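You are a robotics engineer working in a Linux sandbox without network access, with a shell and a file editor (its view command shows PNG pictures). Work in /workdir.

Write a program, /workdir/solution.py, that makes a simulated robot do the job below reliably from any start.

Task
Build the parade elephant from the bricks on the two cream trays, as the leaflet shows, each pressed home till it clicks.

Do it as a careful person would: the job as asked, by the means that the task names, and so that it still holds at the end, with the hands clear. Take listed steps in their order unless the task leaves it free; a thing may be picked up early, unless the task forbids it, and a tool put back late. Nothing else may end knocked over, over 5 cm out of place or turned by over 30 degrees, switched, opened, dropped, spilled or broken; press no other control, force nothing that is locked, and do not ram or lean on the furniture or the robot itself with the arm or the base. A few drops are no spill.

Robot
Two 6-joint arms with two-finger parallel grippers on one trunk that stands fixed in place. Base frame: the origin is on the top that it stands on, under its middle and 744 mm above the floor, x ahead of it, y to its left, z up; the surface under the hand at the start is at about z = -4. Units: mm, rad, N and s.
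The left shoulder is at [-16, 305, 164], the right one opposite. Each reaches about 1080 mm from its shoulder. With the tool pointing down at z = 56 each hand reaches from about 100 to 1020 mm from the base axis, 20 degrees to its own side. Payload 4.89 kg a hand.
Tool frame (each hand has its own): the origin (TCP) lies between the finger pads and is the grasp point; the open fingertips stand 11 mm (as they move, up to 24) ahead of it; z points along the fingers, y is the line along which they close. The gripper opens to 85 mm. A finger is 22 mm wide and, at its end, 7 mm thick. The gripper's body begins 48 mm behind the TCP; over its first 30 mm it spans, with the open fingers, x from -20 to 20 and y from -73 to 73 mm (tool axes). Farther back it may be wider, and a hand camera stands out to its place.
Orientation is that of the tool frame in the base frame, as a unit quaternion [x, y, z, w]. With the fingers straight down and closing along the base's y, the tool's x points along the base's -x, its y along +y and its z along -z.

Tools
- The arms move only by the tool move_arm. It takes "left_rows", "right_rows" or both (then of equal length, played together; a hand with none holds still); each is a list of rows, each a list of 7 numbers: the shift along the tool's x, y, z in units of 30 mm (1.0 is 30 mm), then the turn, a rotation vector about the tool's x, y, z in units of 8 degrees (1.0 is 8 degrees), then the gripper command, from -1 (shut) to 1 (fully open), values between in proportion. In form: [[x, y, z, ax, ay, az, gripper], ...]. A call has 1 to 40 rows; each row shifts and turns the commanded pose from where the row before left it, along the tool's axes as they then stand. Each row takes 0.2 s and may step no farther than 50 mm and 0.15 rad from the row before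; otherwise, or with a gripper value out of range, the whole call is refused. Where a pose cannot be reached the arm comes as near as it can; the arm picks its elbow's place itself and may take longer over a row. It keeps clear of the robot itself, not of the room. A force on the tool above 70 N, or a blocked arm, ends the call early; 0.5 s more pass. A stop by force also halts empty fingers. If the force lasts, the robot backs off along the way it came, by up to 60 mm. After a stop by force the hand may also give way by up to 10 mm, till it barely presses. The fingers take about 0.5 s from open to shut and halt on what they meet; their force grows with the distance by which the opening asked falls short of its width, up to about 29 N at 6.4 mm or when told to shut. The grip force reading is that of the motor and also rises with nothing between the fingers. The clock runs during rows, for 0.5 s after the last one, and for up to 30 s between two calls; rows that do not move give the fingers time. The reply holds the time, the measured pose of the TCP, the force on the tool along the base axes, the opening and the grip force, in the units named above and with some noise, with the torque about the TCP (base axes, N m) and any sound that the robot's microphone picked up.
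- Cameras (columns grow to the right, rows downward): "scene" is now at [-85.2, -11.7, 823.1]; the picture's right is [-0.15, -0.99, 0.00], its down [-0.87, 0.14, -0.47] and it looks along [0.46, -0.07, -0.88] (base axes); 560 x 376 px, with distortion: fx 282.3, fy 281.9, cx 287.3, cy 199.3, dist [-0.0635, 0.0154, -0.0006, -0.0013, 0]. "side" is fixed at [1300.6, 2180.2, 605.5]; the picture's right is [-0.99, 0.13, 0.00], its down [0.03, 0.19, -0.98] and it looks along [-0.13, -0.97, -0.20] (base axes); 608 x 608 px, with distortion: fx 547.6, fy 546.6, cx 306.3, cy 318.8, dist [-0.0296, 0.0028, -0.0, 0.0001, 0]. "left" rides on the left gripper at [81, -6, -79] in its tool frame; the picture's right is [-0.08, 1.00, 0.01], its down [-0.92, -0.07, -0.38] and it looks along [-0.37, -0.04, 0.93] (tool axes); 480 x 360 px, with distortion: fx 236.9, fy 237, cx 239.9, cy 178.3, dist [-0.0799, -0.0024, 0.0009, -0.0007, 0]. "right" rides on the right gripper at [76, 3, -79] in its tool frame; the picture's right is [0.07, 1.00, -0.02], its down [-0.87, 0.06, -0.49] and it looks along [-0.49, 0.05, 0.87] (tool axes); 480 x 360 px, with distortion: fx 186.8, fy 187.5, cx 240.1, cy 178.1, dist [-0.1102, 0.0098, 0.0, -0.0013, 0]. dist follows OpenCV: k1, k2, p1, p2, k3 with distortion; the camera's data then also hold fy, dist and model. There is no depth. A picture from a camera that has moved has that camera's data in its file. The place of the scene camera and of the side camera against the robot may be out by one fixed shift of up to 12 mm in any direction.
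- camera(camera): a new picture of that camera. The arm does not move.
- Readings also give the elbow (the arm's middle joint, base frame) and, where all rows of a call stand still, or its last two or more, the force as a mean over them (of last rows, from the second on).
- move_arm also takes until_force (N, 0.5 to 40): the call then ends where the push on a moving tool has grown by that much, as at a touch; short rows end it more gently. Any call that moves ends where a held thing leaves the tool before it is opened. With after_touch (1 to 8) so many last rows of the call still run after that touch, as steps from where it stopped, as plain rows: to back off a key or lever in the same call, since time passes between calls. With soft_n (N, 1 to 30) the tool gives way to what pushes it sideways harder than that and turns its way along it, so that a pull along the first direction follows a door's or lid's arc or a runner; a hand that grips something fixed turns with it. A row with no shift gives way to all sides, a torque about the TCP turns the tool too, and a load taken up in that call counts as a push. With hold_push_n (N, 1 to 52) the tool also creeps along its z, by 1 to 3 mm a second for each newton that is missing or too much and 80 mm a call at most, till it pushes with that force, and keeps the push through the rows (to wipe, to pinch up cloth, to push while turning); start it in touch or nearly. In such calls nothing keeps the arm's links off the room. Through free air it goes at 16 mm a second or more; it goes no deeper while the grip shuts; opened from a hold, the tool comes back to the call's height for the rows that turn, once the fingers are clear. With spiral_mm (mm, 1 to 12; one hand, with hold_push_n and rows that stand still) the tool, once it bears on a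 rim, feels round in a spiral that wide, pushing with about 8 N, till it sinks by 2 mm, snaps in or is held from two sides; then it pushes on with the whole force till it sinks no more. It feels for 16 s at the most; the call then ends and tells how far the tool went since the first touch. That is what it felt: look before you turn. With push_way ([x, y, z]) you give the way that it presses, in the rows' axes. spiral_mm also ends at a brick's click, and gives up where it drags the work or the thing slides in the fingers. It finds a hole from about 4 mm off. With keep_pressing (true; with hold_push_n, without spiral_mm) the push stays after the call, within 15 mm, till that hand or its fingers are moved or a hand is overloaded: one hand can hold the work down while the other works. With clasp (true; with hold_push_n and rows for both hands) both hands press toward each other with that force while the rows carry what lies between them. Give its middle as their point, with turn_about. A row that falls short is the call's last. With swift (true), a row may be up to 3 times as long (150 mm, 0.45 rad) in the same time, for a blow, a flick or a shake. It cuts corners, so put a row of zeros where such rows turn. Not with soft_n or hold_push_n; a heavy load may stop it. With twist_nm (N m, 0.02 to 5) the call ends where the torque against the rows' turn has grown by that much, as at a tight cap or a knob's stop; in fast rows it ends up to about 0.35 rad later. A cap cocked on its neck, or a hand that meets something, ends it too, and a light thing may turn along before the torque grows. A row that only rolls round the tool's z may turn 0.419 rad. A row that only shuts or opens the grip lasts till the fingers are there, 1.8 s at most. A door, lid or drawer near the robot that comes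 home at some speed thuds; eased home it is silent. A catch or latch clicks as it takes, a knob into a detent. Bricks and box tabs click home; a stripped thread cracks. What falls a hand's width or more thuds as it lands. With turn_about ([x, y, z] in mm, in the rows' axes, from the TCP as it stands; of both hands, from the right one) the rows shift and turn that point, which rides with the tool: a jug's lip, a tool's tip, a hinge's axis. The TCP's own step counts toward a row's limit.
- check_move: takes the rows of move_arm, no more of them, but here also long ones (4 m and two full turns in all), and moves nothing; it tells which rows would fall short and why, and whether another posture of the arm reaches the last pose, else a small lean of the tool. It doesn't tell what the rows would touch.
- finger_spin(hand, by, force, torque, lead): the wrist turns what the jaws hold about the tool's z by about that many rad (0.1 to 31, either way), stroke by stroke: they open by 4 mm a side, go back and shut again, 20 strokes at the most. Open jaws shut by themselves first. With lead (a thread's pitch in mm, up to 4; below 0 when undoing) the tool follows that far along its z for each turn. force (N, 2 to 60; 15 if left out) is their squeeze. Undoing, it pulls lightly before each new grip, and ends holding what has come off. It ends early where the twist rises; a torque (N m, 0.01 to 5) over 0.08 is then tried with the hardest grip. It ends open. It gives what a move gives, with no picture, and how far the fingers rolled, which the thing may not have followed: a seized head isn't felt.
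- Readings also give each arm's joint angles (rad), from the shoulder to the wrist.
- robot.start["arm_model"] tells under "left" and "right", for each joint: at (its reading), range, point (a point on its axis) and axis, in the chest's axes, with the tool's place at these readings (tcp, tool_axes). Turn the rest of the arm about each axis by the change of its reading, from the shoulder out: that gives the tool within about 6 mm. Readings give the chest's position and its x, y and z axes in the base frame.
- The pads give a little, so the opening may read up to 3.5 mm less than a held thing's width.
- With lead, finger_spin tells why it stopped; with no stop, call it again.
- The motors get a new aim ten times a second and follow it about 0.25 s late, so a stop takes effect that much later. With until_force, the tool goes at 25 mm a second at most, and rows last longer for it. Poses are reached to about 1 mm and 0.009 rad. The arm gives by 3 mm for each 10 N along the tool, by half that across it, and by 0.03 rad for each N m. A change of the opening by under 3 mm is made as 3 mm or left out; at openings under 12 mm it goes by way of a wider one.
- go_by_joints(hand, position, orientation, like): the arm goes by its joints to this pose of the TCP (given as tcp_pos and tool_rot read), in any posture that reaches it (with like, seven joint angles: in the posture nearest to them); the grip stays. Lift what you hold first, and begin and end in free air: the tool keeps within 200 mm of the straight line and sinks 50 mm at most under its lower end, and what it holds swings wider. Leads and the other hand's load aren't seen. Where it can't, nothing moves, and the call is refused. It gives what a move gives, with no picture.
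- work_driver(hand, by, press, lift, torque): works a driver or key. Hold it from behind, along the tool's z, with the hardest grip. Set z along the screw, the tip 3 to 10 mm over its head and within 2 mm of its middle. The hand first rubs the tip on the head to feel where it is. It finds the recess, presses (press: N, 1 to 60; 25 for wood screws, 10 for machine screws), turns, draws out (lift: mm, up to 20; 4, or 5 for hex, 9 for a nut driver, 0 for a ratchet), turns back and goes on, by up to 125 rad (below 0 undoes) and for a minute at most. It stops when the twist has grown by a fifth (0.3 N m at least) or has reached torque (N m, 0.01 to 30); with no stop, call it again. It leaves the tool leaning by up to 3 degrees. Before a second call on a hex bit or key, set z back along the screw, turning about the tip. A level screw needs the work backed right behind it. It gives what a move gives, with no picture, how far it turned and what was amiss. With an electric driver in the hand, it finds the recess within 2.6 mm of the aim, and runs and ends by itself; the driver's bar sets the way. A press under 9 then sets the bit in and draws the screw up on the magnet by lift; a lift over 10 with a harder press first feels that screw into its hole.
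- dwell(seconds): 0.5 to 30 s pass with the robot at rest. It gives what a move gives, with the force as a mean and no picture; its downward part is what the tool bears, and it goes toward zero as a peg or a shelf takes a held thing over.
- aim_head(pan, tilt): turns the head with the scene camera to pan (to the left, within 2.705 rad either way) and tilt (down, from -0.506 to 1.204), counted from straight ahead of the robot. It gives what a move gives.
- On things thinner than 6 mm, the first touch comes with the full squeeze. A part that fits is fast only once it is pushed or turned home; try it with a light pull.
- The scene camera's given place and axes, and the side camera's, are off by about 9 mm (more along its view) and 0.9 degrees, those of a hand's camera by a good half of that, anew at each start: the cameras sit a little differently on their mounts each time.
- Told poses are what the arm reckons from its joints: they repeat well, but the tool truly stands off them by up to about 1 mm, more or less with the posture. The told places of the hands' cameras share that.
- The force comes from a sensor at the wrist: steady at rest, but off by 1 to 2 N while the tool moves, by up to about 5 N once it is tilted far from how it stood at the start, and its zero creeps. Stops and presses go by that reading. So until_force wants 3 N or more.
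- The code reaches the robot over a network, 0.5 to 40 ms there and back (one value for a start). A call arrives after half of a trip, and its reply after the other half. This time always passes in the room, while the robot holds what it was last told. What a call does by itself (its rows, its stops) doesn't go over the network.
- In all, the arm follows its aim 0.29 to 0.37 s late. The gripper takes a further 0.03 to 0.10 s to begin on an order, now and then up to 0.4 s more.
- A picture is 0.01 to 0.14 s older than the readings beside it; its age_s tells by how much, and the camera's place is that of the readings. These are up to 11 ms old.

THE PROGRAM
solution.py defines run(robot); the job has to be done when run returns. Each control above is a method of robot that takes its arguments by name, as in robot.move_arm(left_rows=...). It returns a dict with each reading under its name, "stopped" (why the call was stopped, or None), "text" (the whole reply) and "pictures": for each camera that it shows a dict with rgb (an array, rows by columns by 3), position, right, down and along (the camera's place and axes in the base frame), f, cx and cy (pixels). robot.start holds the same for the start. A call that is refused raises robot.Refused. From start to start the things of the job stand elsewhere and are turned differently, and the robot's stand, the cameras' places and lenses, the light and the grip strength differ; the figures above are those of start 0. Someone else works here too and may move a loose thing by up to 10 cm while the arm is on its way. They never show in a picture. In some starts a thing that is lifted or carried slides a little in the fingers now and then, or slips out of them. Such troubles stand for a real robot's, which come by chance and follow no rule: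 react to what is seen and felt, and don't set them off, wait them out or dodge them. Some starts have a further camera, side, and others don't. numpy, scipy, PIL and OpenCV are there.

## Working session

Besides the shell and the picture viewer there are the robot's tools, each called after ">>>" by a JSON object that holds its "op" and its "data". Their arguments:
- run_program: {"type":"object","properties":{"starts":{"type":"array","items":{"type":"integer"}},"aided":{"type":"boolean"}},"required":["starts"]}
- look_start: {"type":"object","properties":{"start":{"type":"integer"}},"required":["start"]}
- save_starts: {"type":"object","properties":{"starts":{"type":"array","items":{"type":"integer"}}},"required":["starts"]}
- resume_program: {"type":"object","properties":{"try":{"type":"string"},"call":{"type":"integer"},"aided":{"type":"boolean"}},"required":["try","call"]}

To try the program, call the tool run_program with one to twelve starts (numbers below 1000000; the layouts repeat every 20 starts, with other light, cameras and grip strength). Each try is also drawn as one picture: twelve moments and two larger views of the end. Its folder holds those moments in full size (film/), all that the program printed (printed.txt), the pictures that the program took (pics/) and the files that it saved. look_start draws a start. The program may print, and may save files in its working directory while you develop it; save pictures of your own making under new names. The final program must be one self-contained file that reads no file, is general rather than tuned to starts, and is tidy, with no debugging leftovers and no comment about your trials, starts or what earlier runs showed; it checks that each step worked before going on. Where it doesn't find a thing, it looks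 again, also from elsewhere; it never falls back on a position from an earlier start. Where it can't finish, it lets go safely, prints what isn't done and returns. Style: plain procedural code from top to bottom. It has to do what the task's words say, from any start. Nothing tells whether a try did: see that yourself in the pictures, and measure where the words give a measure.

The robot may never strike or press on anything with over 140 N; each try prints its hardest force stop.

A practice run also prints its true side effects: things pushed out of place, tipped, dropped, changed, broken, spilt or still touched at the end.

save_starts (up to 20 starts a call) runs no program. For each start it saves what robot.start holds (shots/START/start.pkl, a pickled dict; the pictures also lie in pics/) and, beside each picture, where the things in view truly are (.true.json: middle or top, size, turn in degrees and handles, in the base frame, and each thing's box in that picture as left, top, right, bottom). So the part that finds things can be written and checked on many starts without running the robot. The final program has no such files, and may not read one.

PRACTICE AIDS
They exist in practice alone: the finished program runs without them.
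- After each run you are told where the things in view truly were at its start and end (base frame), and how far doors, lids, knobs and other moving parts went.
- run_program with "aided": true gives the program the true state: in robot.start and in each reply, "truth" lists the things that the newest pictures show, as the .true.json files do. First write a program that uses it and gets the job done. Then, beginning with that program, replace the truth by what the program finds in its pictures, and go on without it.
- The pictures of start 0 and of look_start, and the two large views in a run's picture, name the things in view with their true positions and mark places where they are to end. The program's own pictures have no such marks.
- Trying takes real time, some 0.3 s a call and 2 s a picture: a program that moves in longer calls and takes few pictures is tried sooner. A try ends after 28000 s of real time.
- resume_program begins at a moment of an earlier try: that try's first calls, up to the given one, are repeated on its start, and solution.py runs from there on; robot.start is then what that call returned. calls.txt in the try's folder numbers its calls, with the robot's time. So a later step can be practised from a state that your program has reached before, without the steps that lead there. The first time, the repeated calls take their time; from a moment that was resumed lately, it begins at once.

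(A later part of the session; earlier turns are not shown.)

```bash
cd /workdir && ls && ls dev && wc -l dev/*.py
```

```text
dev
dev_bak14
dev_bak17
dev_bak27
dev_bak31
pics
runs
shots
solution.py
start0
base.py
cal007.pkl
clean.py
dbg.py
ds.py
ed.py
fallen.pkl
fallen2.pkl
geo.py
hook_drop.py
hook_drop2.py
hook_x.py
lib.py
mk.sh
mont.py
odd.sh
ov.py
p1_model.py
p2_find.py
p3_move.py
p4_job.py
sm.sh
t1.py
t10.py
t11.py
t12.py
t13.py
t14.py
t15.py
t16.py
t17.py
t18.py
t19.py
t2.py
t20.py
t21.py
t22.py
t23.py
t24.py
t25.py
t26.py
t27.py
t3.py
t4.py
t5.py
t6.py
t7.py
t8.py
t9.py
tr.py
x1.py
    60 dev/base.py
    20 dev/clean.py
    51 dev/dbg.py
    14 dev/ds.py
     9 dev/ed.py
    15 dev/geo.py
    14 dev/hook_drop.py
    28 dev/hook_drop2.py
    14 dev/hook_x.py
     4 dev/lib.py
    13 dev/mont.py
    13 dev/ov.py
   392 dev/p1_model.py
   187 dev/p2_find.py
   148 dev/p3_move.py
   721 dev/p4_job.py
    19 dev/t1.py
    43 dev/t10.py
    28 dev/t11.py
    14 dev/t12.py
    18 dev/t13.py
    21 dev/t14.py
    15 dev/t15.py
    14 dev/t16.py
    23 dev/t17.py
    12 dev/t18.py
    14 dev/t19.py
    17 dev/t2.py
    17 dev/t20.py
    17 dev/t21.py
    22 dev/t22.py
    10 dev/t23.py
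    16 dev/t24.py
    31 dev/t25.py
    21 dev/t26.py
    12 dev/t27.py
    32 dev/t3.py
    48 dev/t4.py
    21 dev/t5.py
    24 dev/t6.py
    28 dev/t7.py
    32 dev/t8.py
    13 dev/t9.py
    15 dev/tr.py
    84 dev/x1.py
  2384 total
```

```bash
cd /workdir && python3 dev/clean.py && sed -n 1,480p solution.py
```

```text
unused local mismatch cover
1413 lines, longest 141
"""Builds the leaflet's parade elephant on the green plate.

The hand cameras are calibrated on the plate.  Parts are found, and measured in the fingers,
by fitting drawings of their known shapes to the pictures.  Units: mm, degrees, N.
"""
import functools
import itertools

import cv2
import numpy as np
from scipy.optimize import least_squares
from scipy.spatial import ConvexHull
from scipy.spatial.transform import Rotation

# ---------------------------------------------------------------- the kit and the leaflet

PITCH, BRICK, THIN = 16.0, 19.2, 6.4
STUD_HEIGHT, STUD_RADIUS, HOLE_RADIUS = 4.5, 4.3, 3.1
WALL, TUBE, SLOPE_LIP = 2.8, (4.2, 6.3), 6.4
TRAY_FLOOR, TRAY_RIM = 4.0, 13.0

# kind: colour, studs along x, studs along y, height, whether it slopes down toward +x
KINDS = {
    'base': ('green', 10, 6, 6.0, False),
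    'grey 2x2': ('grey', 2, 2, BRICK, False),
    'grey 2x4': ('grey', 4, 2, BRICK, False),
    'grey 2x6': ('grey', 6, 2, BRICK, False),
    'grey slope': ('grey', 2, 2, BRICK, True),
    'pink slope': ('pink', 2, 2, BRICK, True),
    'red 2x4': ('red', 4, 2, BRICK, False),
    'yellow 2x2': ('yellow', 2, 2, BRICK, False),
    'red plate': ('red', 2, 2, THIN, False),
    'orange plate': ('orange', 4, 2, THIN, False),
}

# leaflet step, kind, middle in studs from the plate's middle, layer, turn on the plate
LEAFLET = [
    (2, 'grey 2x2', -3, 0, 0, 0), (2, 'grey 2x2', 1, 0, 0, 0), (2, 'grey 2x2', 4, 0, 0, 0),
    (3, 'grey 2x2', -3, 0, 1, 0), (3, 'grey 2x2', 1, 0, 1, 0), (3, 'grey 2x2', 4, 0, 1, 0),
    (4, 'grey 2x2', 4, 0, 2, 0), (4, 'grey 2x6', -1, 0, 2, 0),
    (5, 'red 2x4', -1, 0, 3, 90),
    (6, 'grey 2x4', 3, 0, 3, 0), (6, 'grey slope', -3, 0, 3, 180),
    (7, 'pink slope', 2, -1, 4, -90), (7, 'pink slope', 2, 1, 4, 90),
    (8, 'yellow 2x2', -1, 0, 4, 0), (8, 'grey slope', 4, 0, 4, 0),
    (9, 'orange plate', -1, 0, 5, 90), (9, 'red plate', 2, 0, 5, 0),
]
EAR, BLANKET = 'pink slope', 'red 2x4'

# ---------------------------------------------------------------- geometry


def frame(position=(0, 0, 0), turn=(0, 0, 0)):
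    """4x4 pose from a position and a rotation vector."""
    pose = np.eye(4)
    pose[:3, :3] = cv2.Rodrigues(np.radians(np.array(turn, float)))[0]
    pose[:3, 3] = position
    return pose


def turn_of(pose):
    return Rotation.from_matrix(pose[:3, :3]).as_rotvec(degrees=True)


def yaw_of(pose):
    return np.degrees(np.arctan2(pose[1, 0], pose[0, 0]))


def wrap(angle, period=360.0):
    return (angle + period / 2) % period - period / 2


def apply(pose, points):
    return np.asarray(points, float) @ pose[:3, :3].T + pose[:3, 3]


inv, norm = np.linalg.inv, np.linalg.norm


def box(xs, ys, zs):
    return np.stack(np.meshgrid(xs, ys, zs, indexing='ij'), -1).reshape(-1, 3).astype(float)


def planes_of(corners):
    return np.unique(ConvexHull(corners).equations.round(6) + 0.0, axis=0)


@functools.cache
def shape(kind):
    """Corners, face planes and stud feet of a part; its origin is the middle of its underside."""
    _, nx, ny, height, sloped = KINDS[kind]
    a, b = nx * PITCH / 2 - 0.1, ny * PITCH / 2 - 0.1
    corners = box((-a, a), (-b, b), (0, height))
    studs = box((np.arange(nx) - (nx - 1) / 2) * PITCH, (np.arange(ny) - (ny - 1) / 2) * PITCH, [height])
    if sloped:
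        corners = np.vstack([box([-a], (-b, b), (0, height)), box([0], (-b, b), [height]),
                             box([a], (-b, b), (0, SLOPE_LIP))])
        studs = studs[studs[:, 0] < 0]
    return corners, planes_of(corners), studs


def with_studs(kind):
    """Corners of the hull round a part and its studs."""
    corners, _, studs = shape(kind)
    low, high = studs[0] - STUD_RADIUS, studs[-1] + STUD_RADIUS
    return np.vstack([corners, box((low[0], high[0]), (low[1], high[1]), [studs[0, 2] + STUD_HEIGHT])])


def middle_of(kind, pose):
    return apply(pose, shape(kind)[0].mean(0))


def symmetry(kind):
    """The least turn about the vertical that leaves the part the same."""
    _, nx, ny, _, sloped = KINDS[kind]
    return 360 if sloped else 90 if nx == ny else 180


@functools.cache
def resting_poses(kind):
    """The poses in which a part can lie still on a floor, with its middle over the origin."""
    corners, poses = with_studs(kind), []
    for plane in planes_of(corners):
        pose = frame(turn=Rotation.align_vectors([(0, 0, -1)], [plane[:3]])[0].as_rotvec(degrees=True))
        pose[:3, 3] = (*-middle_of(kind, pose)[:2], -plane[3])
        foot = apply(pose, corners)[apply(pose, corners)[:, 2] < 0.01, :2]
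        if ConvexHull(foot).equations[:, 2].max() < -2 and (symmetry(kind) == 360 or plane[:2].min() >= 0):
            poses.append(pose)
    return poses


@functools.cache
def toppled(kind, up):
    """Which of a part's own directions ends upward if it is let go with this one upward; its top is the heavier side."""
    corners = with_studs(kind) - shape(kind)[0].mean(0) - (0, 0, 1.5)
    for _ in range(200):
        up = up + 0.001 * corners[(corners @ up).argmin()]
        up /= norm(up)
    return up


def tip_ahead(opening):
    """How far the fingertips stand ahead of the TCP."""
    return np.sqrt(57.1 ** 2 - (opening / 2 - 4.9) ** 2) - 32.9


def gripper_solids(opening):
    """Corners of the convex pieces of the gripper, in the tool frame."""
    y, tip = opening / 2, tip_ahead(opening)
    finger = np.vstack([box((-11, 11), (y, y + 7.5), [tip]), box((-11, 11), (y, y + 15), (tip - 20, tip - 38))])
    links = np.vstack([box((-19.5, 19.5), (y + 1, y + 31), [tip - 38]), box((-20, 20), (4, 73), [-78])])
    body = np.vstack([box((-20, 20), (-40, 40), [-48]), box((-40, 40), (-45, 45), [-80])])
    return [finger, finger * (1, -1, 1), links, links * (1, -1, 1), body]


@functools.cache
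def hand_solids(opening):
    """The gripper's pieces, the camera and the wrist."""
    return gripper_solids(opening) + [box((30, 105), (-25, 25), (-115, -65)), box((-60, 60), (-60, 60), (-300, -130))]


def cast(planes, origin, rays):
    """Distance along each ray to a convex solid (inf where it misses), and the face met."""
    slope = rays @ planes[:, :3].T.astype(np.float32)
    slope[slope == 0] = 1e-9
    reach = -(planes[:, :3] @ origin + planes[:, 3]).astype(np.float32) / slope
    entries = np.where(slope < 0, reach, -np.inf)
    near, far = entries.max(-1), np.where(slope > 0, reach, np.inf).min(-1)
    return np.where((near < far) & (near > 0), near, np.inf), entries.argmax(-1)


# ---------------------------------------------------------------- drawing parts and fitting them to pictures

SHADES, FINE, FIELD = 14, 3, 1.55
ALIKE = 0.62
FLAT, LEVEL, FREE = (50, 50, 0, 0, 0, 50), (50, 50, 50, 1, 1, 50), (50, 50, 50, 50, 50, 50)


def project(view, points):
    p = apply(inv(view['pose']), points)
    depth = np.maximum(p[..., 2], 0.2 * np.hypot(p[..., 0], p[..., 1]) + 1e-6)
    x, y = p[..., 0] / depth, p[..., 1] / depth
    fx, fy, cx, cy, k1, k2, p1, p2, k3 = view['lens']
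    r2 = np.minimum(x * x + y * y, FIELD ** 2)
    radial = 1 + r2 * (k1 + r2 * (k2 + r2 * k3))
    return np.stack([fx * (x * radial + 2 * p1 * x * y + p2 * (r2 + 2 * x * x)) + cx,
                     fy * (y * radial + 2 * p2 * x * y + p1 * (r2 + 2 * y * y)) + cy], -1)


@functools.cache
def pixel_rays(lens, rows, columns):
    fx, fy, cx, cy = lens[:4]
    grid = np.dstack(np.meshgrid(np.arange(columns), np.arange(rows))).astype(float).reshape(-1, 1, 2)
    flat = cv2.undistortPointsIter(grid, np.array([[fx, 0, cx], [0, fy, cy], [0, 0, 1]]), np.array(lens[4:]),
                                   None, None, (cv2.TERM_CRITERIA_COUNT, 40, 0))
    return np.dstack([flat.reshape(rows, columns, 2), np.ones((rows, columns))]).astype(np.float32)


def grow(mask, pixels):
    disc = cv2.getStructuringElement(cv2.MORPH_ELLIPSE, (2 * pixels + 1, 2 * pixels + 1))
    return cv2.dilate(mask.astype(np.uint8), disc) > 0


def smooth(image, sigma):
    return cv2.GaussianBlur(image.astype(np.float32), (0, 0), sigma).reshape(image.shape)


def make_view(picture, tool, opening, correction, blur):
    """A hand camera's picture with its corrected pose and the pixels that the gripper leaves free."""
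    told = frame(picture['position'])
    told[:3, :3] = Rotation.from_matrix(np.array([picture[k] for k in ('right', 'down', 'along')]).T).as_matrix()
    lens = (picture['f'], picture.get('fy', picture['f']), picture['cx'], picture['cy'], *picture.get('dist', [0] * 5))
    rgb = np.asarray(picture['rgb'], np.float32)
    rays = pixel_rays(lens, *rgb.shape[:2])
    mount = inv(tool) @ told @ correction
    coarse = rays[::2, ::2] @ mount[:3, :3].T.astype(np.float32)
    hidden = np.any([np.isfinite(cast(planes_of(solid), mount[:3, 3], coarse)[0])
                     for solid in gripper_solids(opening)], 0)
    hidden = cv2.resize(hidden.astype(np.uint8), rgb.shape[1::-1], interpolation=cv2.INTER_NEAREST)
    free = ~grow(hidden, 3) & (norm(rays[..., :2], axis=-1) < FIELD)
    return {'rgb': rgb, 'rays': rays, 'lens': lens, 'told': told, 'pose': told @ correction,
            'tool': tool, 'free': free, 'blur': blur}


def window(view, parts, margin):
    """The rows and columns of the picture that hold these parts, or None."""
    pixels = np.vstack([project(view, apply(pose, shape(kind)[0] + (0, 0, lift)))
                        for kind, pose in parts for lift in (0, STUD_HEIGHT)])
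    low = np.maximum(np.floor(pixels.min(0)) - margin, 0).astype(int)
    high = np.minimum(np.ceil(pixels.max(0)) + margin + 1, view['rgb'].shape[1::-1]).astype(int)
    return (slice(low[1], high[1]), slice(low[0], high[0])) if (high - low).min() > 2 else None


def cast_part(kind, origin, rays):
    """Distance and shade number (face, stud ring, hole, stud wall) for rays given in the part's frame."""
    _, planes, studs = shape(kind)
    depth, shade = cast(planes, origin, rays)
    if origin[2] < 0:
        under = np.isfinite(depth) & (shade == planes[:, 2].argmin())
        inward = shape(kind)[0].max(0)[:2] - np.abs(origin[:2] + rays[under, :2] * depth[under, None])
        from_tube = norm(inward - np.maximum(np.round(inward / PITCH), 1) * PITCH, axis=-1)
        shade[under] = np.where((inward.min(-1) > WALL) & ((from_tube < TUBE[0]) | (from_tube > TUBE[1])), 9, shade[under])
    foot = studs[0, 2]
    rise = np.where(np.abs(rays[..., 2]) < 1e-4, -1e-4, rays[..., 2])
    to_top, to_foot = (foot + STUD_HEIGHT - origin[2]) / rise, (foot - origin[2]) / rise
    flat = rays[..., :2]
    middle = origin[:2] + flat * ((to_top + to_foot) / 2)[..., None]
    stud = np.clip(np.round((middle - studs[0, :2]) / PITCH) * PITCH + studs[0, :2], studs[0, :2], studs[-1, :2])
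    start = origin[:2] - stud
    a, b = (flat ** 2).sum(-1) + 1e-9, (flat * start).sum(-1)
    square = b * b - a * ((start ** 2).sum(-1) - STUD_RADIUS ** 2)
    root = np.sqrt(np.maximum(square, 0))
    near = np.maximum((-b - root) / a, np.minimum(to_top, to_foot))
    met = (square > 0) & (near < np.minimum((-b + root) / a, np.maximum(to_top, to_foot))) & (near < depth) & (near > 0)
    entry = start[met] + flat[met] * near[met, None]
    floor = norm(start[met] + flat[met] * to_foot[met, None], axis=-1) < HOLE_RADIUS
    top = np.where(norm(entry, axis=-1) > HOLE_RADIUS, 7, 8 + floor)
    shade[met] = np.where(near[met] == to_top[met], top, 10 + (entry[:, 0] > 0) + 2 * (entry[:, 1] > 0))
    depth[met] = near[met]
    return depth, shade


def draw(view, parts, area, fine=FINE):
    """Label picture (0 is background) and depth of the parts in an area, with fine x fine samples a pixel."""
    rays = cv2.resize(view['rays'][area], None, fx=fine, fy=fine, interpolation=cv2.INTER_LINEAR)
    labels, depth = np.zeros(rays.shape[:2], int), np.full(rays.shape[:2], np.inf, np.float32)
    for number, (kind, pose) in enumerate(parts):
        own = window(view, [(kind, pose)], 5 if kind == 'base' else 2)
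        if own is None:
            continue
        own = tuple(slice(max(o.start - w.start, 0) * fine, max(o.stop - w.start, 0) * fine) for o, w in zip(own, area))
        if labels[own].size:
            camera = (inv(pose) @ view['pose']).astype(np.float32)
            distance, shade = cast_part(kind, camera[:3, 3], rays[own] @ camera[:3, :3].T)
            front = distance < depth[own]
            depth[own][front] = distance[front]
            labels[own][front] = 1 + number * SHADES + shade[front]
    return labels, depth


def paint(view, parts, area):
    """The parts drawn in the shades that suit the picture best: drawing, cover and depth."""
    labels, depth = draw(view, parts, area)
    seen, free = view['rgb'][area], view['free'][area]
    rows, columns = free.shape
    present = np.bincount(labels.ravel()) > 0
    present[0] = True
    count = present.sum()
    pixel = np.arange(rows * columns).reshape(rows, columns).repeat(FINE, 0).repeat(FINE, 1)
    share = np.bincount((pixel * count + (np.cumsum(present) - 1)[labels]).ravel(), minlength=rows * columns * count)
    share = smooth(share.reshape(rows, columns, count), view['blur']) / FINE ** 2
    cover = 1 - share[..., 0]
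    outside = ((cover < 0.02) & free)[..., None]
    behind = ((smooth(seen * outside, 1.5) + 1e-3 * smooth(seen * outside, 5))
              / (smooth(outside, 1.5) + 1e-3 * smooth(outside, 5) + 1e-12))
    drawing = behind * share[..., :1]
    used = free & (cover > 0.02)
    basis, wanted = share[used][:, 1:].astype(float), (seen - drawing)[used]
    if used.any():
        mean = wanted.sum(0) / basis.sum()
        shades = np.linalg.solve(basis.T @ basis + 0.3 * np.eye(count - 1), basis.T @ wanted + 0.3 * mean)
        drawing = drawing + share[..., 1:] @ shades.astype(np.float32)
    depth = cv2.erode(np.minimum(depth[FINE // 2::FINE, FINE // 2::FINE], 1e4), np.ones((5, 5), np.uint8))
    return drawing, cover, depth


def nearby(values, mask):
    """The local mean of values that are given for the pixels of a mask."""
    image = np.zeros(mask.shape, np.float32)
    image[mask] = values
    return smooth(image, 2.0)[mask] / smooth(mask, 2.0)[mask]


def mismatch(view, parts, pivot):
    """Normal equations for a small move of the parts (shift and turn in the pivot's axes), and how alike they look."""
    area = window(view, parts, 7)
    if area is None:
        return np.zeros((6, 6)), np.zeros(6), 0.0
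    drawing, cover, depth = paint(view, parts, area)
    used = view['free'][area] & (depth < 1e4)
    if used.sum() < 30:
        return np.zeros((6, 6)), np.zeros(6), 0.0
    points = apply(inv(pivot) @ view['pose'], view['rays'][area][used] * depth[used, None])
    pixels = project(view, apply(pivot, points))
    by_row, by_column = np.gradient(drawing, axis=(0, 1))
    stack = np.zeros(drawing.shape + (8,), np.float32)
    for axis, step in enumerate(np.eye(6) * 0.01):
        flow = (project(view, apply(pivot @ frame(step[:3], step[3:]), points)) - pixels) / 0.01
        stack[used, :, axis] = -by_column[used] * flow[:, :1] - by_row[used] * flow[:, 1:]
    stack[used, :, 6], stack[used, :, 7] = view['rgb'][area][used], drawing[used]
    stack = stack.reshape(*used.shape, 24)
    detail = (stack[used] - smooth(stack, 2.0)[used] / smooth(used, 2.0)[used, None]).reshape(-1, 3, 8)
    detail -= 0.5 * detail.mean(1, keepdims=True)
    change, seen, drawn = detail[..., :6], detail[..., 6], detail[..., 7]
    error, contrast = (nearby((values ** 2).sum(1), used) for values in (seen - drawn, seen))
    weighted = (change / (error + np.median(error) / 2 + 1)[:, None, None]).reshape(-1, 6).astype(float)
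    even = 1 / (contrast + np.median(contrast) / 2 + 1e-3)[:, None]
    likeness = (even * seen * drawn).sum() / np.sqrt((even * seen ** 2).sum() * (even * drawn ** 2).sum() + 1e-6)
    return weighted.T @ change.reshape(-1, 6), weighted.T @ (seen - drawn).ravel(), likeness


def shrunk(view, factor):
    """The view at a lower resolution."""
    if factor == 1:
        return view
    rgb, rays, free = (cv2.resize(view[key].astype(np.float32), None, fx=1 / factor, fy=1 / factor, interpolation=cv2.INTER_AREA)
                       for key in ('rgb', 'rays', 'free'))
    fx, fy, cx, cy, *distortion = view['lens']
    lens = (fx / factor, fy / factor, (cx + 0.5) / factor - 0.5, (cy + 0.5) / factor - 0.5, *distortion)
    return dict(view, rgb=smooth(rgb, 0.7), rays=rays, free=free > 0.9, lens=lens, blur=0.8)


def without(view, parts):
    """The view less the pixels that these parts cover."""
    area, free = window(view, parts, 6) if parts else None, view['free'].copy()
    if area:
        free[area] &= ~grow(draw(view, parts, area, 1)[0] > 0, 2)
    return dict(view, free=free)


def studs_in_view(view, parts):
    """For each stud of the parts, whether it lies in the free part of the picture."""
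    pixels = np.vstack([project(view, apply(pose, shape(kind)[2])) for kind, pose in parts])
    return cv2.remap(view['free'].astype(np.uint8), pixels[None].astype(np.float32), None, cv2.INTER_NEAREST) > 0


def placed(pose, parts):
    return [(kind, pose @ place) for kind, place in parts]


def alone(kind):
    return [(kind, np.eye(4))]


def fit(views, parts, pose, leeway=FLAT, scales=(1,), rounds=8):
    """Moves a rigid group of parts, given in the frame pose, till it matches the views, from coarse to fine.

    leeway says how far each shift and turn may be expected to go.  Gives the pose and the likeness (1 at best).
    """
    stiffness = np.diag(1 / np.maximum(leeway, 1e-4) ** 2)
    moved = np.zeros(6)
    for scale in scales:
        scaled = [shrunk(view, scale) for view in views]
        for _ in range(rounds):
            normals, pulls, likenesses = zip(*[mismatch(view, placed(pose, parts), pose) for view in scaled])
            step = np.linalg.solve(sum(normals) + stiffness, sum(pulls) - stiffness @ moved)
            step /= max(1.0, np.abs(step).max() / (3 * scale))
            pose, moved = pose @ frame(step[:3], step[3:]), moved + step
            if np.abs(step).max() < 0.04 * scale ** 2:
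                break
    studs = [studs_in_view(view, placed(pose, parts)) for view in views]
    weights = [min(1.0, max(seen.mean() / 0.4, seen.sum() / 20)) for seen in studs]
    return pose, np.dot(weights, likenesses) / max(1.0, sum(weights))

# ---------------------------------------------------------------- finding things on a map seen from above

CELL = 2.0
GRID = np.dstack(np.meshgrid(np.arange(-60, 700, CELL), np.arange(-700, 700, CELL), indexing='ij'))


def top_view(views, level):
    """The views blended into a map at this height, in log colours, and where the map is known."""
    points = np.dstack([GRID, np.full(GRID.shape[:2], level)])
    total, weights = 0.0, 1e-12
    for view in views:
        pixels = project(view, points).astype(np.float32)
        nearness = (300 / norm(points - view['pose'][:3, 3], axis=-1)) ** 6
        weight = cv2.remap(view['free'].astype(np.float32), pixels, None, cv2.INTER_NEAREST) * nearness
        total = total + cv2.remap(view['rgb'], pixels, None, cv2.INTER_LINEAR) * weight[..., None]
        weights = weights + weight
    return np.log(total / weights[..., None] + 5).astype(np.float32), weights > 1e-3


def best_rectangles(evidence, length, width, count, odds=0.0):
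    """Where the map shows filled rectangles of this size best, as (score, middle, yaw); odds add to the score."""
    reach = np.ceil(np.hypot(length, width) / 2 / CELL) + 8
    x, y = np.mgrid[-reach:reach + 1, -reach:reach + 1] * CELL
    best, yaws = np.full(evidence.shape, -np.inf), np.zeros(evidence.shape)
    for yaw in range(0, 90 if length == width else 180, 5):
        c, s = np.cos(np.radians(yaw)), np.sin(np.radians(yaw))
        outside = np.maximum(np.abs(c * x + s * y) - length / 2, np.abs(c * y - s * x) - width / 2)
        pattern = np.clip(0.7 - outside / 2, -0.8, 1) * (outside < 10)
        score = cv2.filter2D(evidence.astype(np.float32), -1, pattern / pattern[pattern > 0].sum())
        yaws[score > best] = yaw
        best = np.maximum(best, score)
    found, best = [], best + odds
    for _ in range(count):
        cell = np.unravel_index(best.argmax(), best.shape)
        found.append((best[cell], GRID[cell], yaws[cell]))
        best[norm(GRID - GRID[cell], axis=-1) < 26] = -np.inf
    return found


def find_tray(colours, known, side):
    """Pose and width of the tray on this side of the robot: four bright lines round a square."""
    light = colours.mean(-1)
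    ridge = np.clip(light - smooth(light, 2), -0.08, 0.08) * ~grow(~known, 6) * (side * GRID[..., 1] > -100)
    best = {'score': -np.inf}
    for yaw in np.arange(-45, 45, 0.7):
        pose = frame((320, side * 280, 0), (0, 0, yaw))
        cells = apply(pose, np.dstack([*np.mgrid[-190:190, -190:190] * CELL, np.zeros((380, 380))]))
        turned = cv2.remap(ridge, ((cells[..., 1::-1] - GRID[0, 0, ::-1]) / CELL).astype(np.float32), None, cv2.INTER_LINEAR)
        lines = cv2.blur(turned, (111, 1)), cv2.blur(turned, (1, 111))
        for width in range(128, 150):
            sides = np.array([np.roll(lines[axis], shift, axis) for axis in (0, 1) for shift in (width // 2, -width // 2)])
            score = sides.min(0) + sides.mean(0)
            if score.max() > best['score']:
                middle = cells[np.unravel_index(score.argmax(), score.shape)]
                middle = frame(middle, (0, 0, yaw)) @ frame(np.array([1, 1, 0]) * (width % 2) * CELL / 2)
                best = {'score': score.max(), 'pose': middle, 'width': width * CELL}
    return best


def find_plate(views, parts, level, leeway=FLAT):
    """Pose and likeness of the green plate with these parts on it, wherever it is; they may hide a side of it."""
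    colours, known = top_view(views, level + 6)
    red, green, blue = np.moveaxis(smooth(colours, 1), -1, 0)
    evidence = np.where(known, (green > red + 0.25) & (green > blue + 0.15), 0.1)
    _, spot, yaw = best_rectangles(evidence, 10 * PITCH, 6 * PITCH, 1)[0]
    best = None, -np.inf
    for hidden in (0, PITCH, -PITCH, 2 * PITCH, -2 * PITCH)[:len(parts)]:
        for flip in (0, 180)[:len(parts)]:
            guess = frame((*spot, level), (0, 0, yaw)) @ frame((0, hidden, 0), (0, 0, flip))
            best = max(best, fit(views, parts, guess, leeway, (4, 2, 1)), key=lambda result: result[1])
        if best[1] > ALIKE:
            break
    return best


def tray_depth(tray, points):
    """How far points lie inside the tray's rim."""
    local = (np.asarray(points)[..., :2] - tray['pose'][:2, 3]) @ tray['pose'][:2, :2]
    return tray['width'] / 2 - np.abs(local).max(-1)


def floor_at(scene, spot):
    """The height of what a loose part would lie on at this spot."""
    levels = [0.0] + [TRAY_FLOOR for tray in scene['trays'].values() if tray_depth(tray, spot) > 0]
    for kind, place in scene['built']:
        if (np.abs(apply(inv(scene['plate'] @ place), (*spot, 0))) < shape(kind)[0].max(0))[:2].all():
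            levels.append(place[2, 3] + KINDS[kind][3] + STUD_HEIGHT)
```

```bash
cd /workdir && sed -n 480,900p solution.py
```

```text
            levels.append(place[2, 3] + KINDS[kind][3] + STUD_HEIGHT)
    return scene['table'] + max(levels)


def cream_of(colours):
    """The tray's colour in this light from the map cells on it, also where the camera is overexposed."""
    usual, unclipped = np.median(colours, 0), colours[colours.max(1) < np.log(225)]
    if usual.max() < np.log(238) or len(unclipped) < 100:
        return usual
    tint = np.median(unclipped[unclipped.min(1) >= np.percentile(unclipped.min(1), 70)], 0)
    return tint + (usual - tint).max()


def colour_evidence(colours, cream):
    """For each brick colour, how surely (0 to 1) each place has it; cream is the tray's colour in this light."""
    change = smooth(colours, 0.6) - cream
    red, blue, light = change[..., 0] - change[..., 1], change[..., 2] - change[..., 1], change.mean(-1)
    hue = (1 - np.exp(blue)) / np.maximum(np.exp(red) - np.exp(blue), 0.01)
    margins = {
        'grey': [blue - red - 0.3 * light - 0.2, 0.13 - red, red + 0.35, light + 1.7, np.log(235) - colours.max(-1)],
        'pink': [red - 0.15, blue - 0.1, blue - 0.4 * red, light + 0.7],
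        'red': [red - 0.5, 0.15 - hue, 0.4 * red - blue],
        'orange': [red - 0.35, hue - 0.12, 0.5 - hue],
        'yellow': [-blue - 0.6, hue - 0.43, red - 0.1],
    }
    return {colour: np.clip(0.5 + np.min(margin, 0) / 0.12, 0, 1) for colour, margin in margins.items()}


def look_alikes(kind):
    return [other for other in KINDS if KINDS[other][:3] == KINDS[kind][:3]]


def edge_field(image):
    """The direction of the edges in a picture, as doubled angles, whatever their contrast."""
    by_row, by_column = np.gradient(smooth(image, 0.9), axis=(0, 1))
    doubled, strength = ((by_column + 1j * by_row) ** 2).sum(-1), (by_column ** 2 + by_row ** 2).sum(-1)
    doubled /= strength + smooth(strength, 2) + 3 * np.median(strength) + 1e-3
    return smooth(np.dstack([doubled.real, doubled.imag]), 0.6)


def match_edges(view, edges, kind, pose, reach):
    """Slides a part's drawn edges over the picture, up to so many mm.  Gives the best score and its pose."""
    area = window(view, [(kind, pose)], 4)
    if area is None:
        return 0.0, pose
    labels = draw(view, [(kind, pose)], area, 1)[0]
    drawn = edge_field(labels[..., None] == np.unique(labels))
    shifts = box(*[np.arange(-reach, reach, 0.7)] * 2, [0])
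    middle = middle_of(kind, pose)
    columns, rows = np.round(project(view, middle + shifts) - project(view, middle)).astype(int).T
    border = max(np.abs(rows).max(), np.abs(columns).max())
    around = cv2.copyMakeBorder(edges, *[border] * 4, cv2.BORDER_CONSTANT)[tuple(slice(s.start, s.stop + 2 * border) for s in area)]
    scores = cv2.matchTemplate(around, drawn, cv2.TM_CCORR)[rows + border, columns + border] / (norm(drawn) + 1e-6)
    return scores.max(), frame(shifts[scores.argmax()]) @ pose


def identify(views, kinds, spot, reach=18):
    """Which of these kinds lies near this spot of the floor, and how.

    One view finds a part that stands upright; two find it on whatever face it lies and however it leans.
    """
    fields, guesses = [edge_field(view['rgb']) * view['free'][..., None] for view in views], []
    for view, edges in zip(views, fields):
        matches = [(*match_edges(view, edges, kind, frame(spot, (0, 0, yaw)) @ rest, reach), kind)
                   for kind in kinds for rest in resting_poses(kind) if len(views) > 1 or rest[2, 2] > 0.99
                   for yaw in range(0, symmetry(kind) if abs(rest[2, 2]) > 0.99 else 360, 20 // KINDS[kind][1])]
        guesses += sorted(matches, key=lambda match: -match[0])[:4 * len(views)]
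    found = []
    for _, pose, kind in guesses:
        pivot = frame(middle_of(kind, pose))
        for leeway, doubt in [(FLAT, 0.0), (FREE, 0.04)][:len(views)]:
            moved = fit(views, [(kind, inv(pivot) @ pose)], pivot, leeway, (1, 1))[0] @ inv(pivot) @ pose
            likeness = np.mean([fit([view], alone(kind), moved, [0.2] * 6)[1] for view in views]) - doubt
            explained = np.mean([match_edges(view, edges, kind, moved, 0.7)[0] for view, edges in zip(views, fields)])
            found.append((likeness + explained / 50, {'kind': kind, 'pose': moved, 'likeness': likeness}))
    return max(found, key=lambda entry: entry[0])[1]


def cells_near(points, margin):
    """The map cells within a margin of the points' outline."""
    edges = ConvexHull(np.asarray(points)[:, :2]).equations
    return (GRID @ edges[:, :2].T + edges[:, 2]).max(-1) < margin


def corners_of(part):
    return apply(part['pose'], shape(part['kind'])[0])


def find_parts(scene, evidence, odds, wanted):
    """The likeliest places of the wanted parts, by colour and size; the large ones are sought first."""
    parts, left = [], np.ones(GRID.shape[:2])
    for kind in sorted({look_alikes(kind)[0] for kind in wanted}, key=lambda kind: (-KINDS[kind][1], kind)):
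        colour, nx, ny = KINDS[kind][:3]
        count = sum(other in look_alikes(kind) for other in wanted)
        for score, spot, yaw in best_rectangles(evidence[colour] * left, nx * PITCH + 2, ny * PITCH + 2, count, odds):
            if score > 0.1:
                parts.append({'kind': kind, 'pose': frame((*spot, floor_at(scene, spot)), (0, 0, yaw)), 'likeness': 0.0, 'tries': 0})
                left[cells_near(corners_of(parts[-1]), 4)] = 0
                odds = odds - cells_near(corners_of(parts[-1]), 12) * 0.3
    return parts

# ---------------------------------------------------------------- moving an arm

DOWN = np.diag([-1.0, 1, -1, 1])
OPEN, ON_STUDS = 85.0, 12.5
WRIST_RANGE = 172.0
ARM_FOOT, POST = 100.0, 52.0
MAST_FOOT = [box((-40, 40), (-40, 40), (0, 60)), box((-110, 80), (-25, 25), (95, 110))]


def hand_pose(position, yaw, tilt=0.0):
    """Fingers down; at yaw 0 the camera is on the robot's side; tilt leans the wrist away from the camera."""
    return frame(position, (0, 0, yaw)) @ frame(turn=(0, tilt, 0)) @ DOWN


def heading(tool):
    return np.degrees(np.arctan2(-tool[0, 1], tool[1, 1]))


def raised(pose, by):
    return frame((0, 0, by)) @ pose


def listen(arm, reply):
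    """Counts the clicks of parts that go home, less the pops of those that spring loose again."""
    sounds = str(reply.get('heard'))
    arm['clicks'] += sounds.count('click') - sounds.count('pop')


def note(arm, reply):
    name = arm['name']
    arm['tool'] = frame(reply[name + '_tcp_pos'], Rotation.from_quat(reply[name + '_tool_rot']).as_rotvec(degrees=True))
    arm['width'], arm['force'] = reply[name + '_grip_width'], np.array(reply[name + '_contact_force'])
    listen(arm, reply)


def make_arm(robot, name):
    shoulder = np.array(robot.start['arm_model'][name]['point'][0][:2])
    arm = {'robot': robot, 'name': name, 'base': shoulder, 'side': np.sign(shoulder[1]), 'clicks': 0,
           'correction': np.eye(4), 'blur': 0.8, 'opening': OPEN, 'load': None}
    note(arm, robot.start)
    arm['aim'] = arm['tool']
    return arm


def rows_through(arm, poses, step, angle):
    rows, start = [], arm['aim']
    for goal in poses:
        shift, turn = goal[:3, 3] - start[:3, 3], turn_of(inv(start) @ goal)
        count = max(1, int(np.ceil(max(norm(shift) / step, norm(turn) / angle))))
        for i in range(count):
            axes = (start @ frame(turn=turn * i / count))[:3, :3]
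            rows.append(np.r_[axes.T @ shift / count / 30, turn / count / 8, arm['opening'] / 42.5 - 1].tolist())
        start = goal
    return rows


def move(arm, poses, step=45.0, rest=2, **options):
    """Moves through the poses and rests for some rows.  Tells whether the call ran to its end."""
    start = arm['aim']
    rows = rows_through(arm, list(poses) + list(poses[-1:]) * rest, step, 8.0)
    for first in range(0, len(rows), 40):
        reply = arm['robot'].move_arm(**{arm['name'] + '_rows': rows[first:first + 40]}, **options)
        note(arm, reply)
        if reply['stopped']:
            arm['aim'] = arm['tool']
            if 'until_force' in options:
                way = (poses[-1] - start)[:3, 3] / norm((poses[-1] - start)[:3, 3])
                arm['aim'] = frame(way * (way @ (arm['tool'] - start)[:3, 3])) @ start
            return False
    arm['aim'] = poses[-1]
    return True


def set_grip(arm, opening):
    arm['opening'] = opening
    move(arm, [arm['aim']], rest=0)


def in_reach(arm, poses):
    try:
        text = arm['robot'].check_move(**{arm['name'] + '_rows': rows_through(arm, poses, 150.0, 45.0)})['text']
    except arm['robot'].Refused:
        return False
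    return 'fall short' not in text


def wrist_angle(arm, tool):
    """The bearing of the arm, and how far the wrist is rolled from it, at a tool pose."""
    x, y = apply(tool, (0, 0, -140))[:2] - arm['base']
    bearing = np.degrees(np.arctan2(y, x) + arm['side'] * np.arcsin(min(1.0, 127 / np.hypot(x, y))))
    return bearing, wrap(heading(tool) - bearing)


def in_the_open(arm, pose):
    """The pose shifted to where the hand can turn clear of the robot."""
    spot = np.array([max(pose[0, 3], 240), pose[1, 3]]) - arm['base']
    spot = arm['base'] + spot * max(1.0, 330 / norm(spot))
    return frame((*(spot - pose[:2, 3]), 0)) @ pose


def across(arm, start, goal):
    """Poses from start to goal that roll the wrist the way its range allows."""
    yaws = [sum(wrist_angle(arm, pose)) for pose in (start, goal)]
    leans = [frame(turn=(0, 0, -yaw)) @ frame(turn=turn_of(pose)) for yaw, pose in zip(yaws, (start, goal))]
    shares = np.linspace(0, 1, int(abs(yaws[1] - yaws[0]) / 40) + 2)[1:]
    return [frame(start[:3, 3] * (1 - t) + goal[:3, 3] * t, (0, 0, yaws[0] * (1 - t) + yaws[1] * t))
            @ leans[0] @ frame(turn=turn_of(inv(leans[0]) @ leans[1]) * t) for t in shares]


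def route(arm, goal, height, then=()):
    """A way up to a safe height, across and down to the goal, or None if it or what follows is out of reach."""
    if min(arm['aim'][0, 3], goal[0, 3]) < MAST_FOOT[1][:, 0].max() + 60:
        height = max(height, MAST_FOOT[1][:, 2].max() + 50)
    up, over = (raised(pose, max(0.0, height - pose[2, 3])) for pose in (arm['aim'], goal))
    out, back = in_the_open(arm, up), in_the_open(arm, over)
    for way in ([up, *across(arm, up, over), goal], [up, out, *across(arm, out, back), over, goal]):
        if in_reach(arm, way + list(then)):
            return way
    return None


def follow(arm, way, step=45.0):
    """A move through free air.  Tells whether the hand arrived."""
    if way is None:
        return False
    move(arm, way, min(step, 25) if arm['load'] else step)
    miss = inv(arm['aim']) @ arm['tool']
    share = 0.3 if norm(miss[:3, 3]) < 1.5 and norm(turn_of(miss)) < 0.8 else 1.0
    arm['aim'] = arm['aim'] @ frame(miss[:3, 3] * share, turn_of(miss) * share)
    miss = inv(way[-1]) @ arm['tool']
    return norm(miss[:3, 3]) < 5 and norm(turn_of(miss)) < 2


def back_off(arm, goal):
    """Leaves a contact slowly; goes on if the call ends early as the fingers come free."""
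    return any(follow(arm, [goal], 15) for _ in range(3))


def press(arm, depth, force, step=1.0):
    """Goes down till the push has grown by this force.  Tells whether it did."""
    return not move(arm, [raised(arm['aim'], -depth)], max(step, depth / 39), 0, until_force=force)


def look(arm):
    reply = arm['robot'].camera(camera=arm['name'])
    listen(arm, reply)
    return make_view(reply['pictures'][arm['name']], arm['tool'], min(arm['width'], OPEN), arm['correction'], arm['blur'])


# ---------------------------------------------------------------- getting to know the table

# TCP x, y (toward the arm's side), yaw, tilt
SURVEY = [(380, 80, 0, 15), (200, 170, -20, 30), (250, 300, 0, 30), (380, 370, 0, 15), (440, 240, 0, 5)]
# yaw from the arm's bearing, height, tilt, how far the TCP stands beyond the plate's middle
CALIBRATION = [(0, 180, 0, 30), (-120, 100, 0, 45), (-40, 70, 15, 55), (40, 150, 0, 40), (120, 90, 0, 45)]


def safe_height(scene):
    """A height of the TCP at which the fingers and what they hold pass over everything."""
    return scene['table'] + 70 + max(place[2, 3] for _, place in scene['built'])


def go(scene, arm, goal):
    return follow(arm, route(arm, goal, safe_height(scene)))


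def park(arm):
    spot = hand_pose((400, arm['side'] * 500, 320), 0)
    if norm(arm['aim'] - spot) > 10 and not any(follow(arm, route(arm, spot, height)) for height in (320, 170)):
        back_off(arm, raised(arm['aim'], max(0.0, 230 - arm['aim'][2, 3])))
        arm['robot'].go_by_joints(hand=arm['name'], position=spot[:3, 3].tolist(), orientation=[0, 1, 0, 0])
        arm['aim'] = spot
        follow(arm, [spot])


def take_turn(scene, arm):
    """Clears the other arm away; heights are from now on those that this arm has felt."""
    for other in scene['arms']:
        if other is not arm:
            park(other)
    scene['table'] = arm.get('table', scene['table'])


def survey_pose(arm, number):
    """The poses that overlook an arm's side; each further round of them stands a little elsewhere."""
    x, y, yaw, tilt = SURVEY[number % len(SURVEY)]
    shift = (0, 35, -35)[number // len(SURVEY) % 3]
    return hand_pose((x + abs(shift) / 2, arm['side'] * y + shift, 240), arm['side'] * yaw + shift / 3, tilt)


def seek_plate(scene, arm, leeway=FLAT):
    """Finds the plate from above, trying one outlook after the other."""
    for attempt, number in enumerate((0, 5, 10, 1, 4, 6, 0)):
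        if go(scene, arm, survey_pose(arm, number)):
            pose, likeness = find_plate([beside_held(arm, look(arm))], scene['built'], scene['table'], leeway)
            if likeness > ALIKE - 0.03 * attempt:
                scene['plate'] = frame((*pose[:2, 3], scene['table']), (0, 0, yaw_of(pose)))
                return
    raise RuntimeError('the base plate is not to be seen')


def solve_mount(sightings, level=None):
    """The camera's correction and the plate's pose that explain all sightings, and the error left in pixels."""
    studs = shape('base')[2][::7]
    first = sightings[0][1]

    def errors(x):
        terms = [x[:3] / 30, x[3:6] / 3, [0 if level is None else 10 * (x[8] - level)]]
        for view, seen in sightings:
            plate = frame(x[6:9], (0, 0, x[9] + 180 * round((yaw_of(seen) - yaw_of(first)) / 180)))
            corrected = dict(view, pose=view['told'] @ frame(x[:3], x[3:6]))
            terms.append((project(corrected, apply(plate, studs)) - project(view, apply(seen, studs))).ravel())
        return np.concatenate(terms)

    result = least_squares(errors, np.r_[np.zeros(6), first[:3, 3], yaw_of(first)])
    x = result.x
    return frame(x[:3], x[3:6]), frame(x[6:9], (0, 0, x[9])), np.sqrt(np.mean(result.fun ** 2))


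def calibrate(scene, arm):
    """Learns how the hand's camera sits and blurs from views of the plate, and the table's height by touch."""
    take_turn(scene, arm)
    for _ in range(4):
        arm['opening'] = OPEN
        seek_plate(scene, arm, LEVEL)
        middle = scene['plate'][:3, 3]
        bearing = wrist_angle(arm, hand_pose(middle, 0))[0]
        sightings = []
        for yaw, height, tilt, beyond in CALIBRATION:
            spot = apply(frame(middle, (0, 0, bearing + yaw)), (beyond, 0, height))
            if go(scene, arm, hand_pose(spot, bearing + yaw, tilt)):
                view = look(arm)
                pose = find_plate([view], scene['built'], scene['table'], LEVEL)[0]
                arm['blur'] = view['blur'] = max((0.5, 0.65, 0.8, 1.0, 1.2), key=lambda blur: mismatch(
                    dict(view, blur=blur), [('base', pose)], pose)[2])
                pose, likeness = fit([view], scene['built'], pose, FREE)
                if likeness > ALIKE:
                    sightings.append((view, pose))
        if len(sightings) < 3:
            continue
        _, plate, error = solve_mount(sightings)
        arm['opening'] = 32
        if error > 0.6 or not go(scene, arm, hand_pose(plate[:3, 3] + (0, 0, 48), bearing + wrap(yaw_of(plate) + 45 - bearing, 90))):
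            continue
        touched = press(arm, 22, 4, 1.5)
        level = arm['tool'][2, 3] - tip_ahead(arm['width']) - KINDS['base'][3] - STUD_HEIGHT
        back_off(arm, raised(arm['aim'], 70))
        if touched and abs(level - plate[2, 3]) < 7:
            arm['correction'], plate, _ = solve_mount(sightings, level)
            scene['plate'], likeness = find_plate([look(arm)], scene['built'], level)
            if likeness > 0.5 and norm((scene['plate'] - plate)[:3, 3]) < 3:
                arm['table'] = scene['table'] = level
                return
    raise RuntimeError(f"the {arm['name']} camera could not be calibrated")


def odds_of_parts(scene):
    """A map of how much less likely than on a tray a part is at each spot."""
    trays = scene['trays'].values()
    corners = [apply(tray['pose'], box((-0.5, 0.5), (-0.5, 0.5), [0]) * tray['width']) for tray in trays]
    wider = 20 * min(scene['surveys'], 4)
    table = cells_near(np.vstack(corners + [box([30], (-300, 300), [0])]) - (wider, 0, 0), 20 + wider) & (GRID[..., 0] > 10 - wider / 2)
    table &= norm(GRID, axis=-1) > POST
    for arm in scene['arms']:
        table &= np.abs(GRID - arm['base']).max(-1) > ARM_FOOT
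    odds = np.where(np.max([tray_depth(tray, GRID) for tray in trays], 0) > 8, 0.0, np.where(table, -0.25, -np.inf))
    for spot in scene['false spots']:
        odds -= 0.2 * (norm(GRID - spot, axis=-1) < 20)
    return odds


def survey(scene):
    """Maps the trays and the parts that are not yet built in."""
    evidence = {}
    for arm in reversed(scene['arms']):
        take_turn(scene, arm)
        arm['opening'] = OPEN
        first = scene['surveys'] * len(SURVEY)
        views = [look(arm) for number in range(first, first + len(SURVEY)) if go(scene, arm, survey_pose(arm, number))]
        if not views:
            raise RuntimeError(f"the {arm['name']} arm cannot overlook its tray")
        pose, likeness = find_plate(views[:1], scene['built'], scene['table'])
        if likeness > ALIKE:
            scene['plate'] = pose
        views = [without(view, placed(scene['plate'], scene['built'][1:])) for view in views]
        colours, known = top_view(views, scene['table'] + TRAY_RIM)
        tray = scene['trays'][arm['name']] = find_tray(colours, known, arm['side'])
        cream = cream_of(colours[known & (tray_depth(tray, GRID) > 0)])
        evidence[arm['name']] = {colour: sure * known for colour, sure in colour_evidence(colours, cream).items()}
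    on_left = GRID[..., 1] > scene['plate'][1, 3]
    evidence = {colour: np.where(on_left, evidence['left'][colour], sure) for colour, sure in evidence['right'].items()}
    parts = find_parts(scene, evidence, odds_of_parts(scene), [entry[1] for entry in LEAFLET[len(scene['built']) - 1:]])
    for part, known in itertools.product(parts, scene['loose']):
        if known['likeness'] and known['kind'] in look_alikes(part['kind']) and norm((known['pose'] - part['pose'])[:2, 3]) < 7:
            part.update(known, likeness=known['likeness'] * (scene['surveys'] % 3 > 0))
    scene['loose'] = parts
    scene['surveys'] += 1


def stands_apart(scene, found, part):
    """Whether what was found for a part is not just a piece of another one, or of an arm's foot."""
    others = [(other['kind'], other['pose']) for other in scene['loose'] if other['likeness'] and other is not part]
    middle = middle_of(found['kind'], found['pose'])
    if any(np.abs(middle[:2] - arm['base']).max() < ARM_FOOT and tray_depth(scene['trays'][arm['name']], middle) < 8
           for arm in scene['arms']):
        return False
    return all((shape(kind)[1] @ (*apply(inv(pose), middle), 1)).max() > 0
               for kind, pose in others + placed(scene['plate'], scene['built']))


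def inspect(scene, arm, part):
    """Looks at a part and its neighbours from close by; if need be, from two sides.  Tells whether it is there."""
    spot = middle_of(part['kind'], part['pose'])[:2]
    arm['opening'] = OPEN
    outward = np.degrees(np.arctan2(*(spot - arm['base'])[::-1]))
    least = ALIKE - 0.04 * min(2, sum(norm(spot - other) < 20 for other in scene['false spots']))
    views = []
    for yaw, beyond, height, tilt in [(0, 35, 85, 0), (outward, 55, 80, 15), (outward, 80, 95, 30), (outward, 100, 110, 40),
                                      (70, 20, 85, 0), (-70, 20, 85, 0), (outward + 40, 50, 95, 30), (outward - 40, 50, 95, 30)]:
        over = hand_pose(apply(frame((*spot, scene['table']), (0, 0, yaw)), (beyond, 0, height)), yaw, tilt)
```

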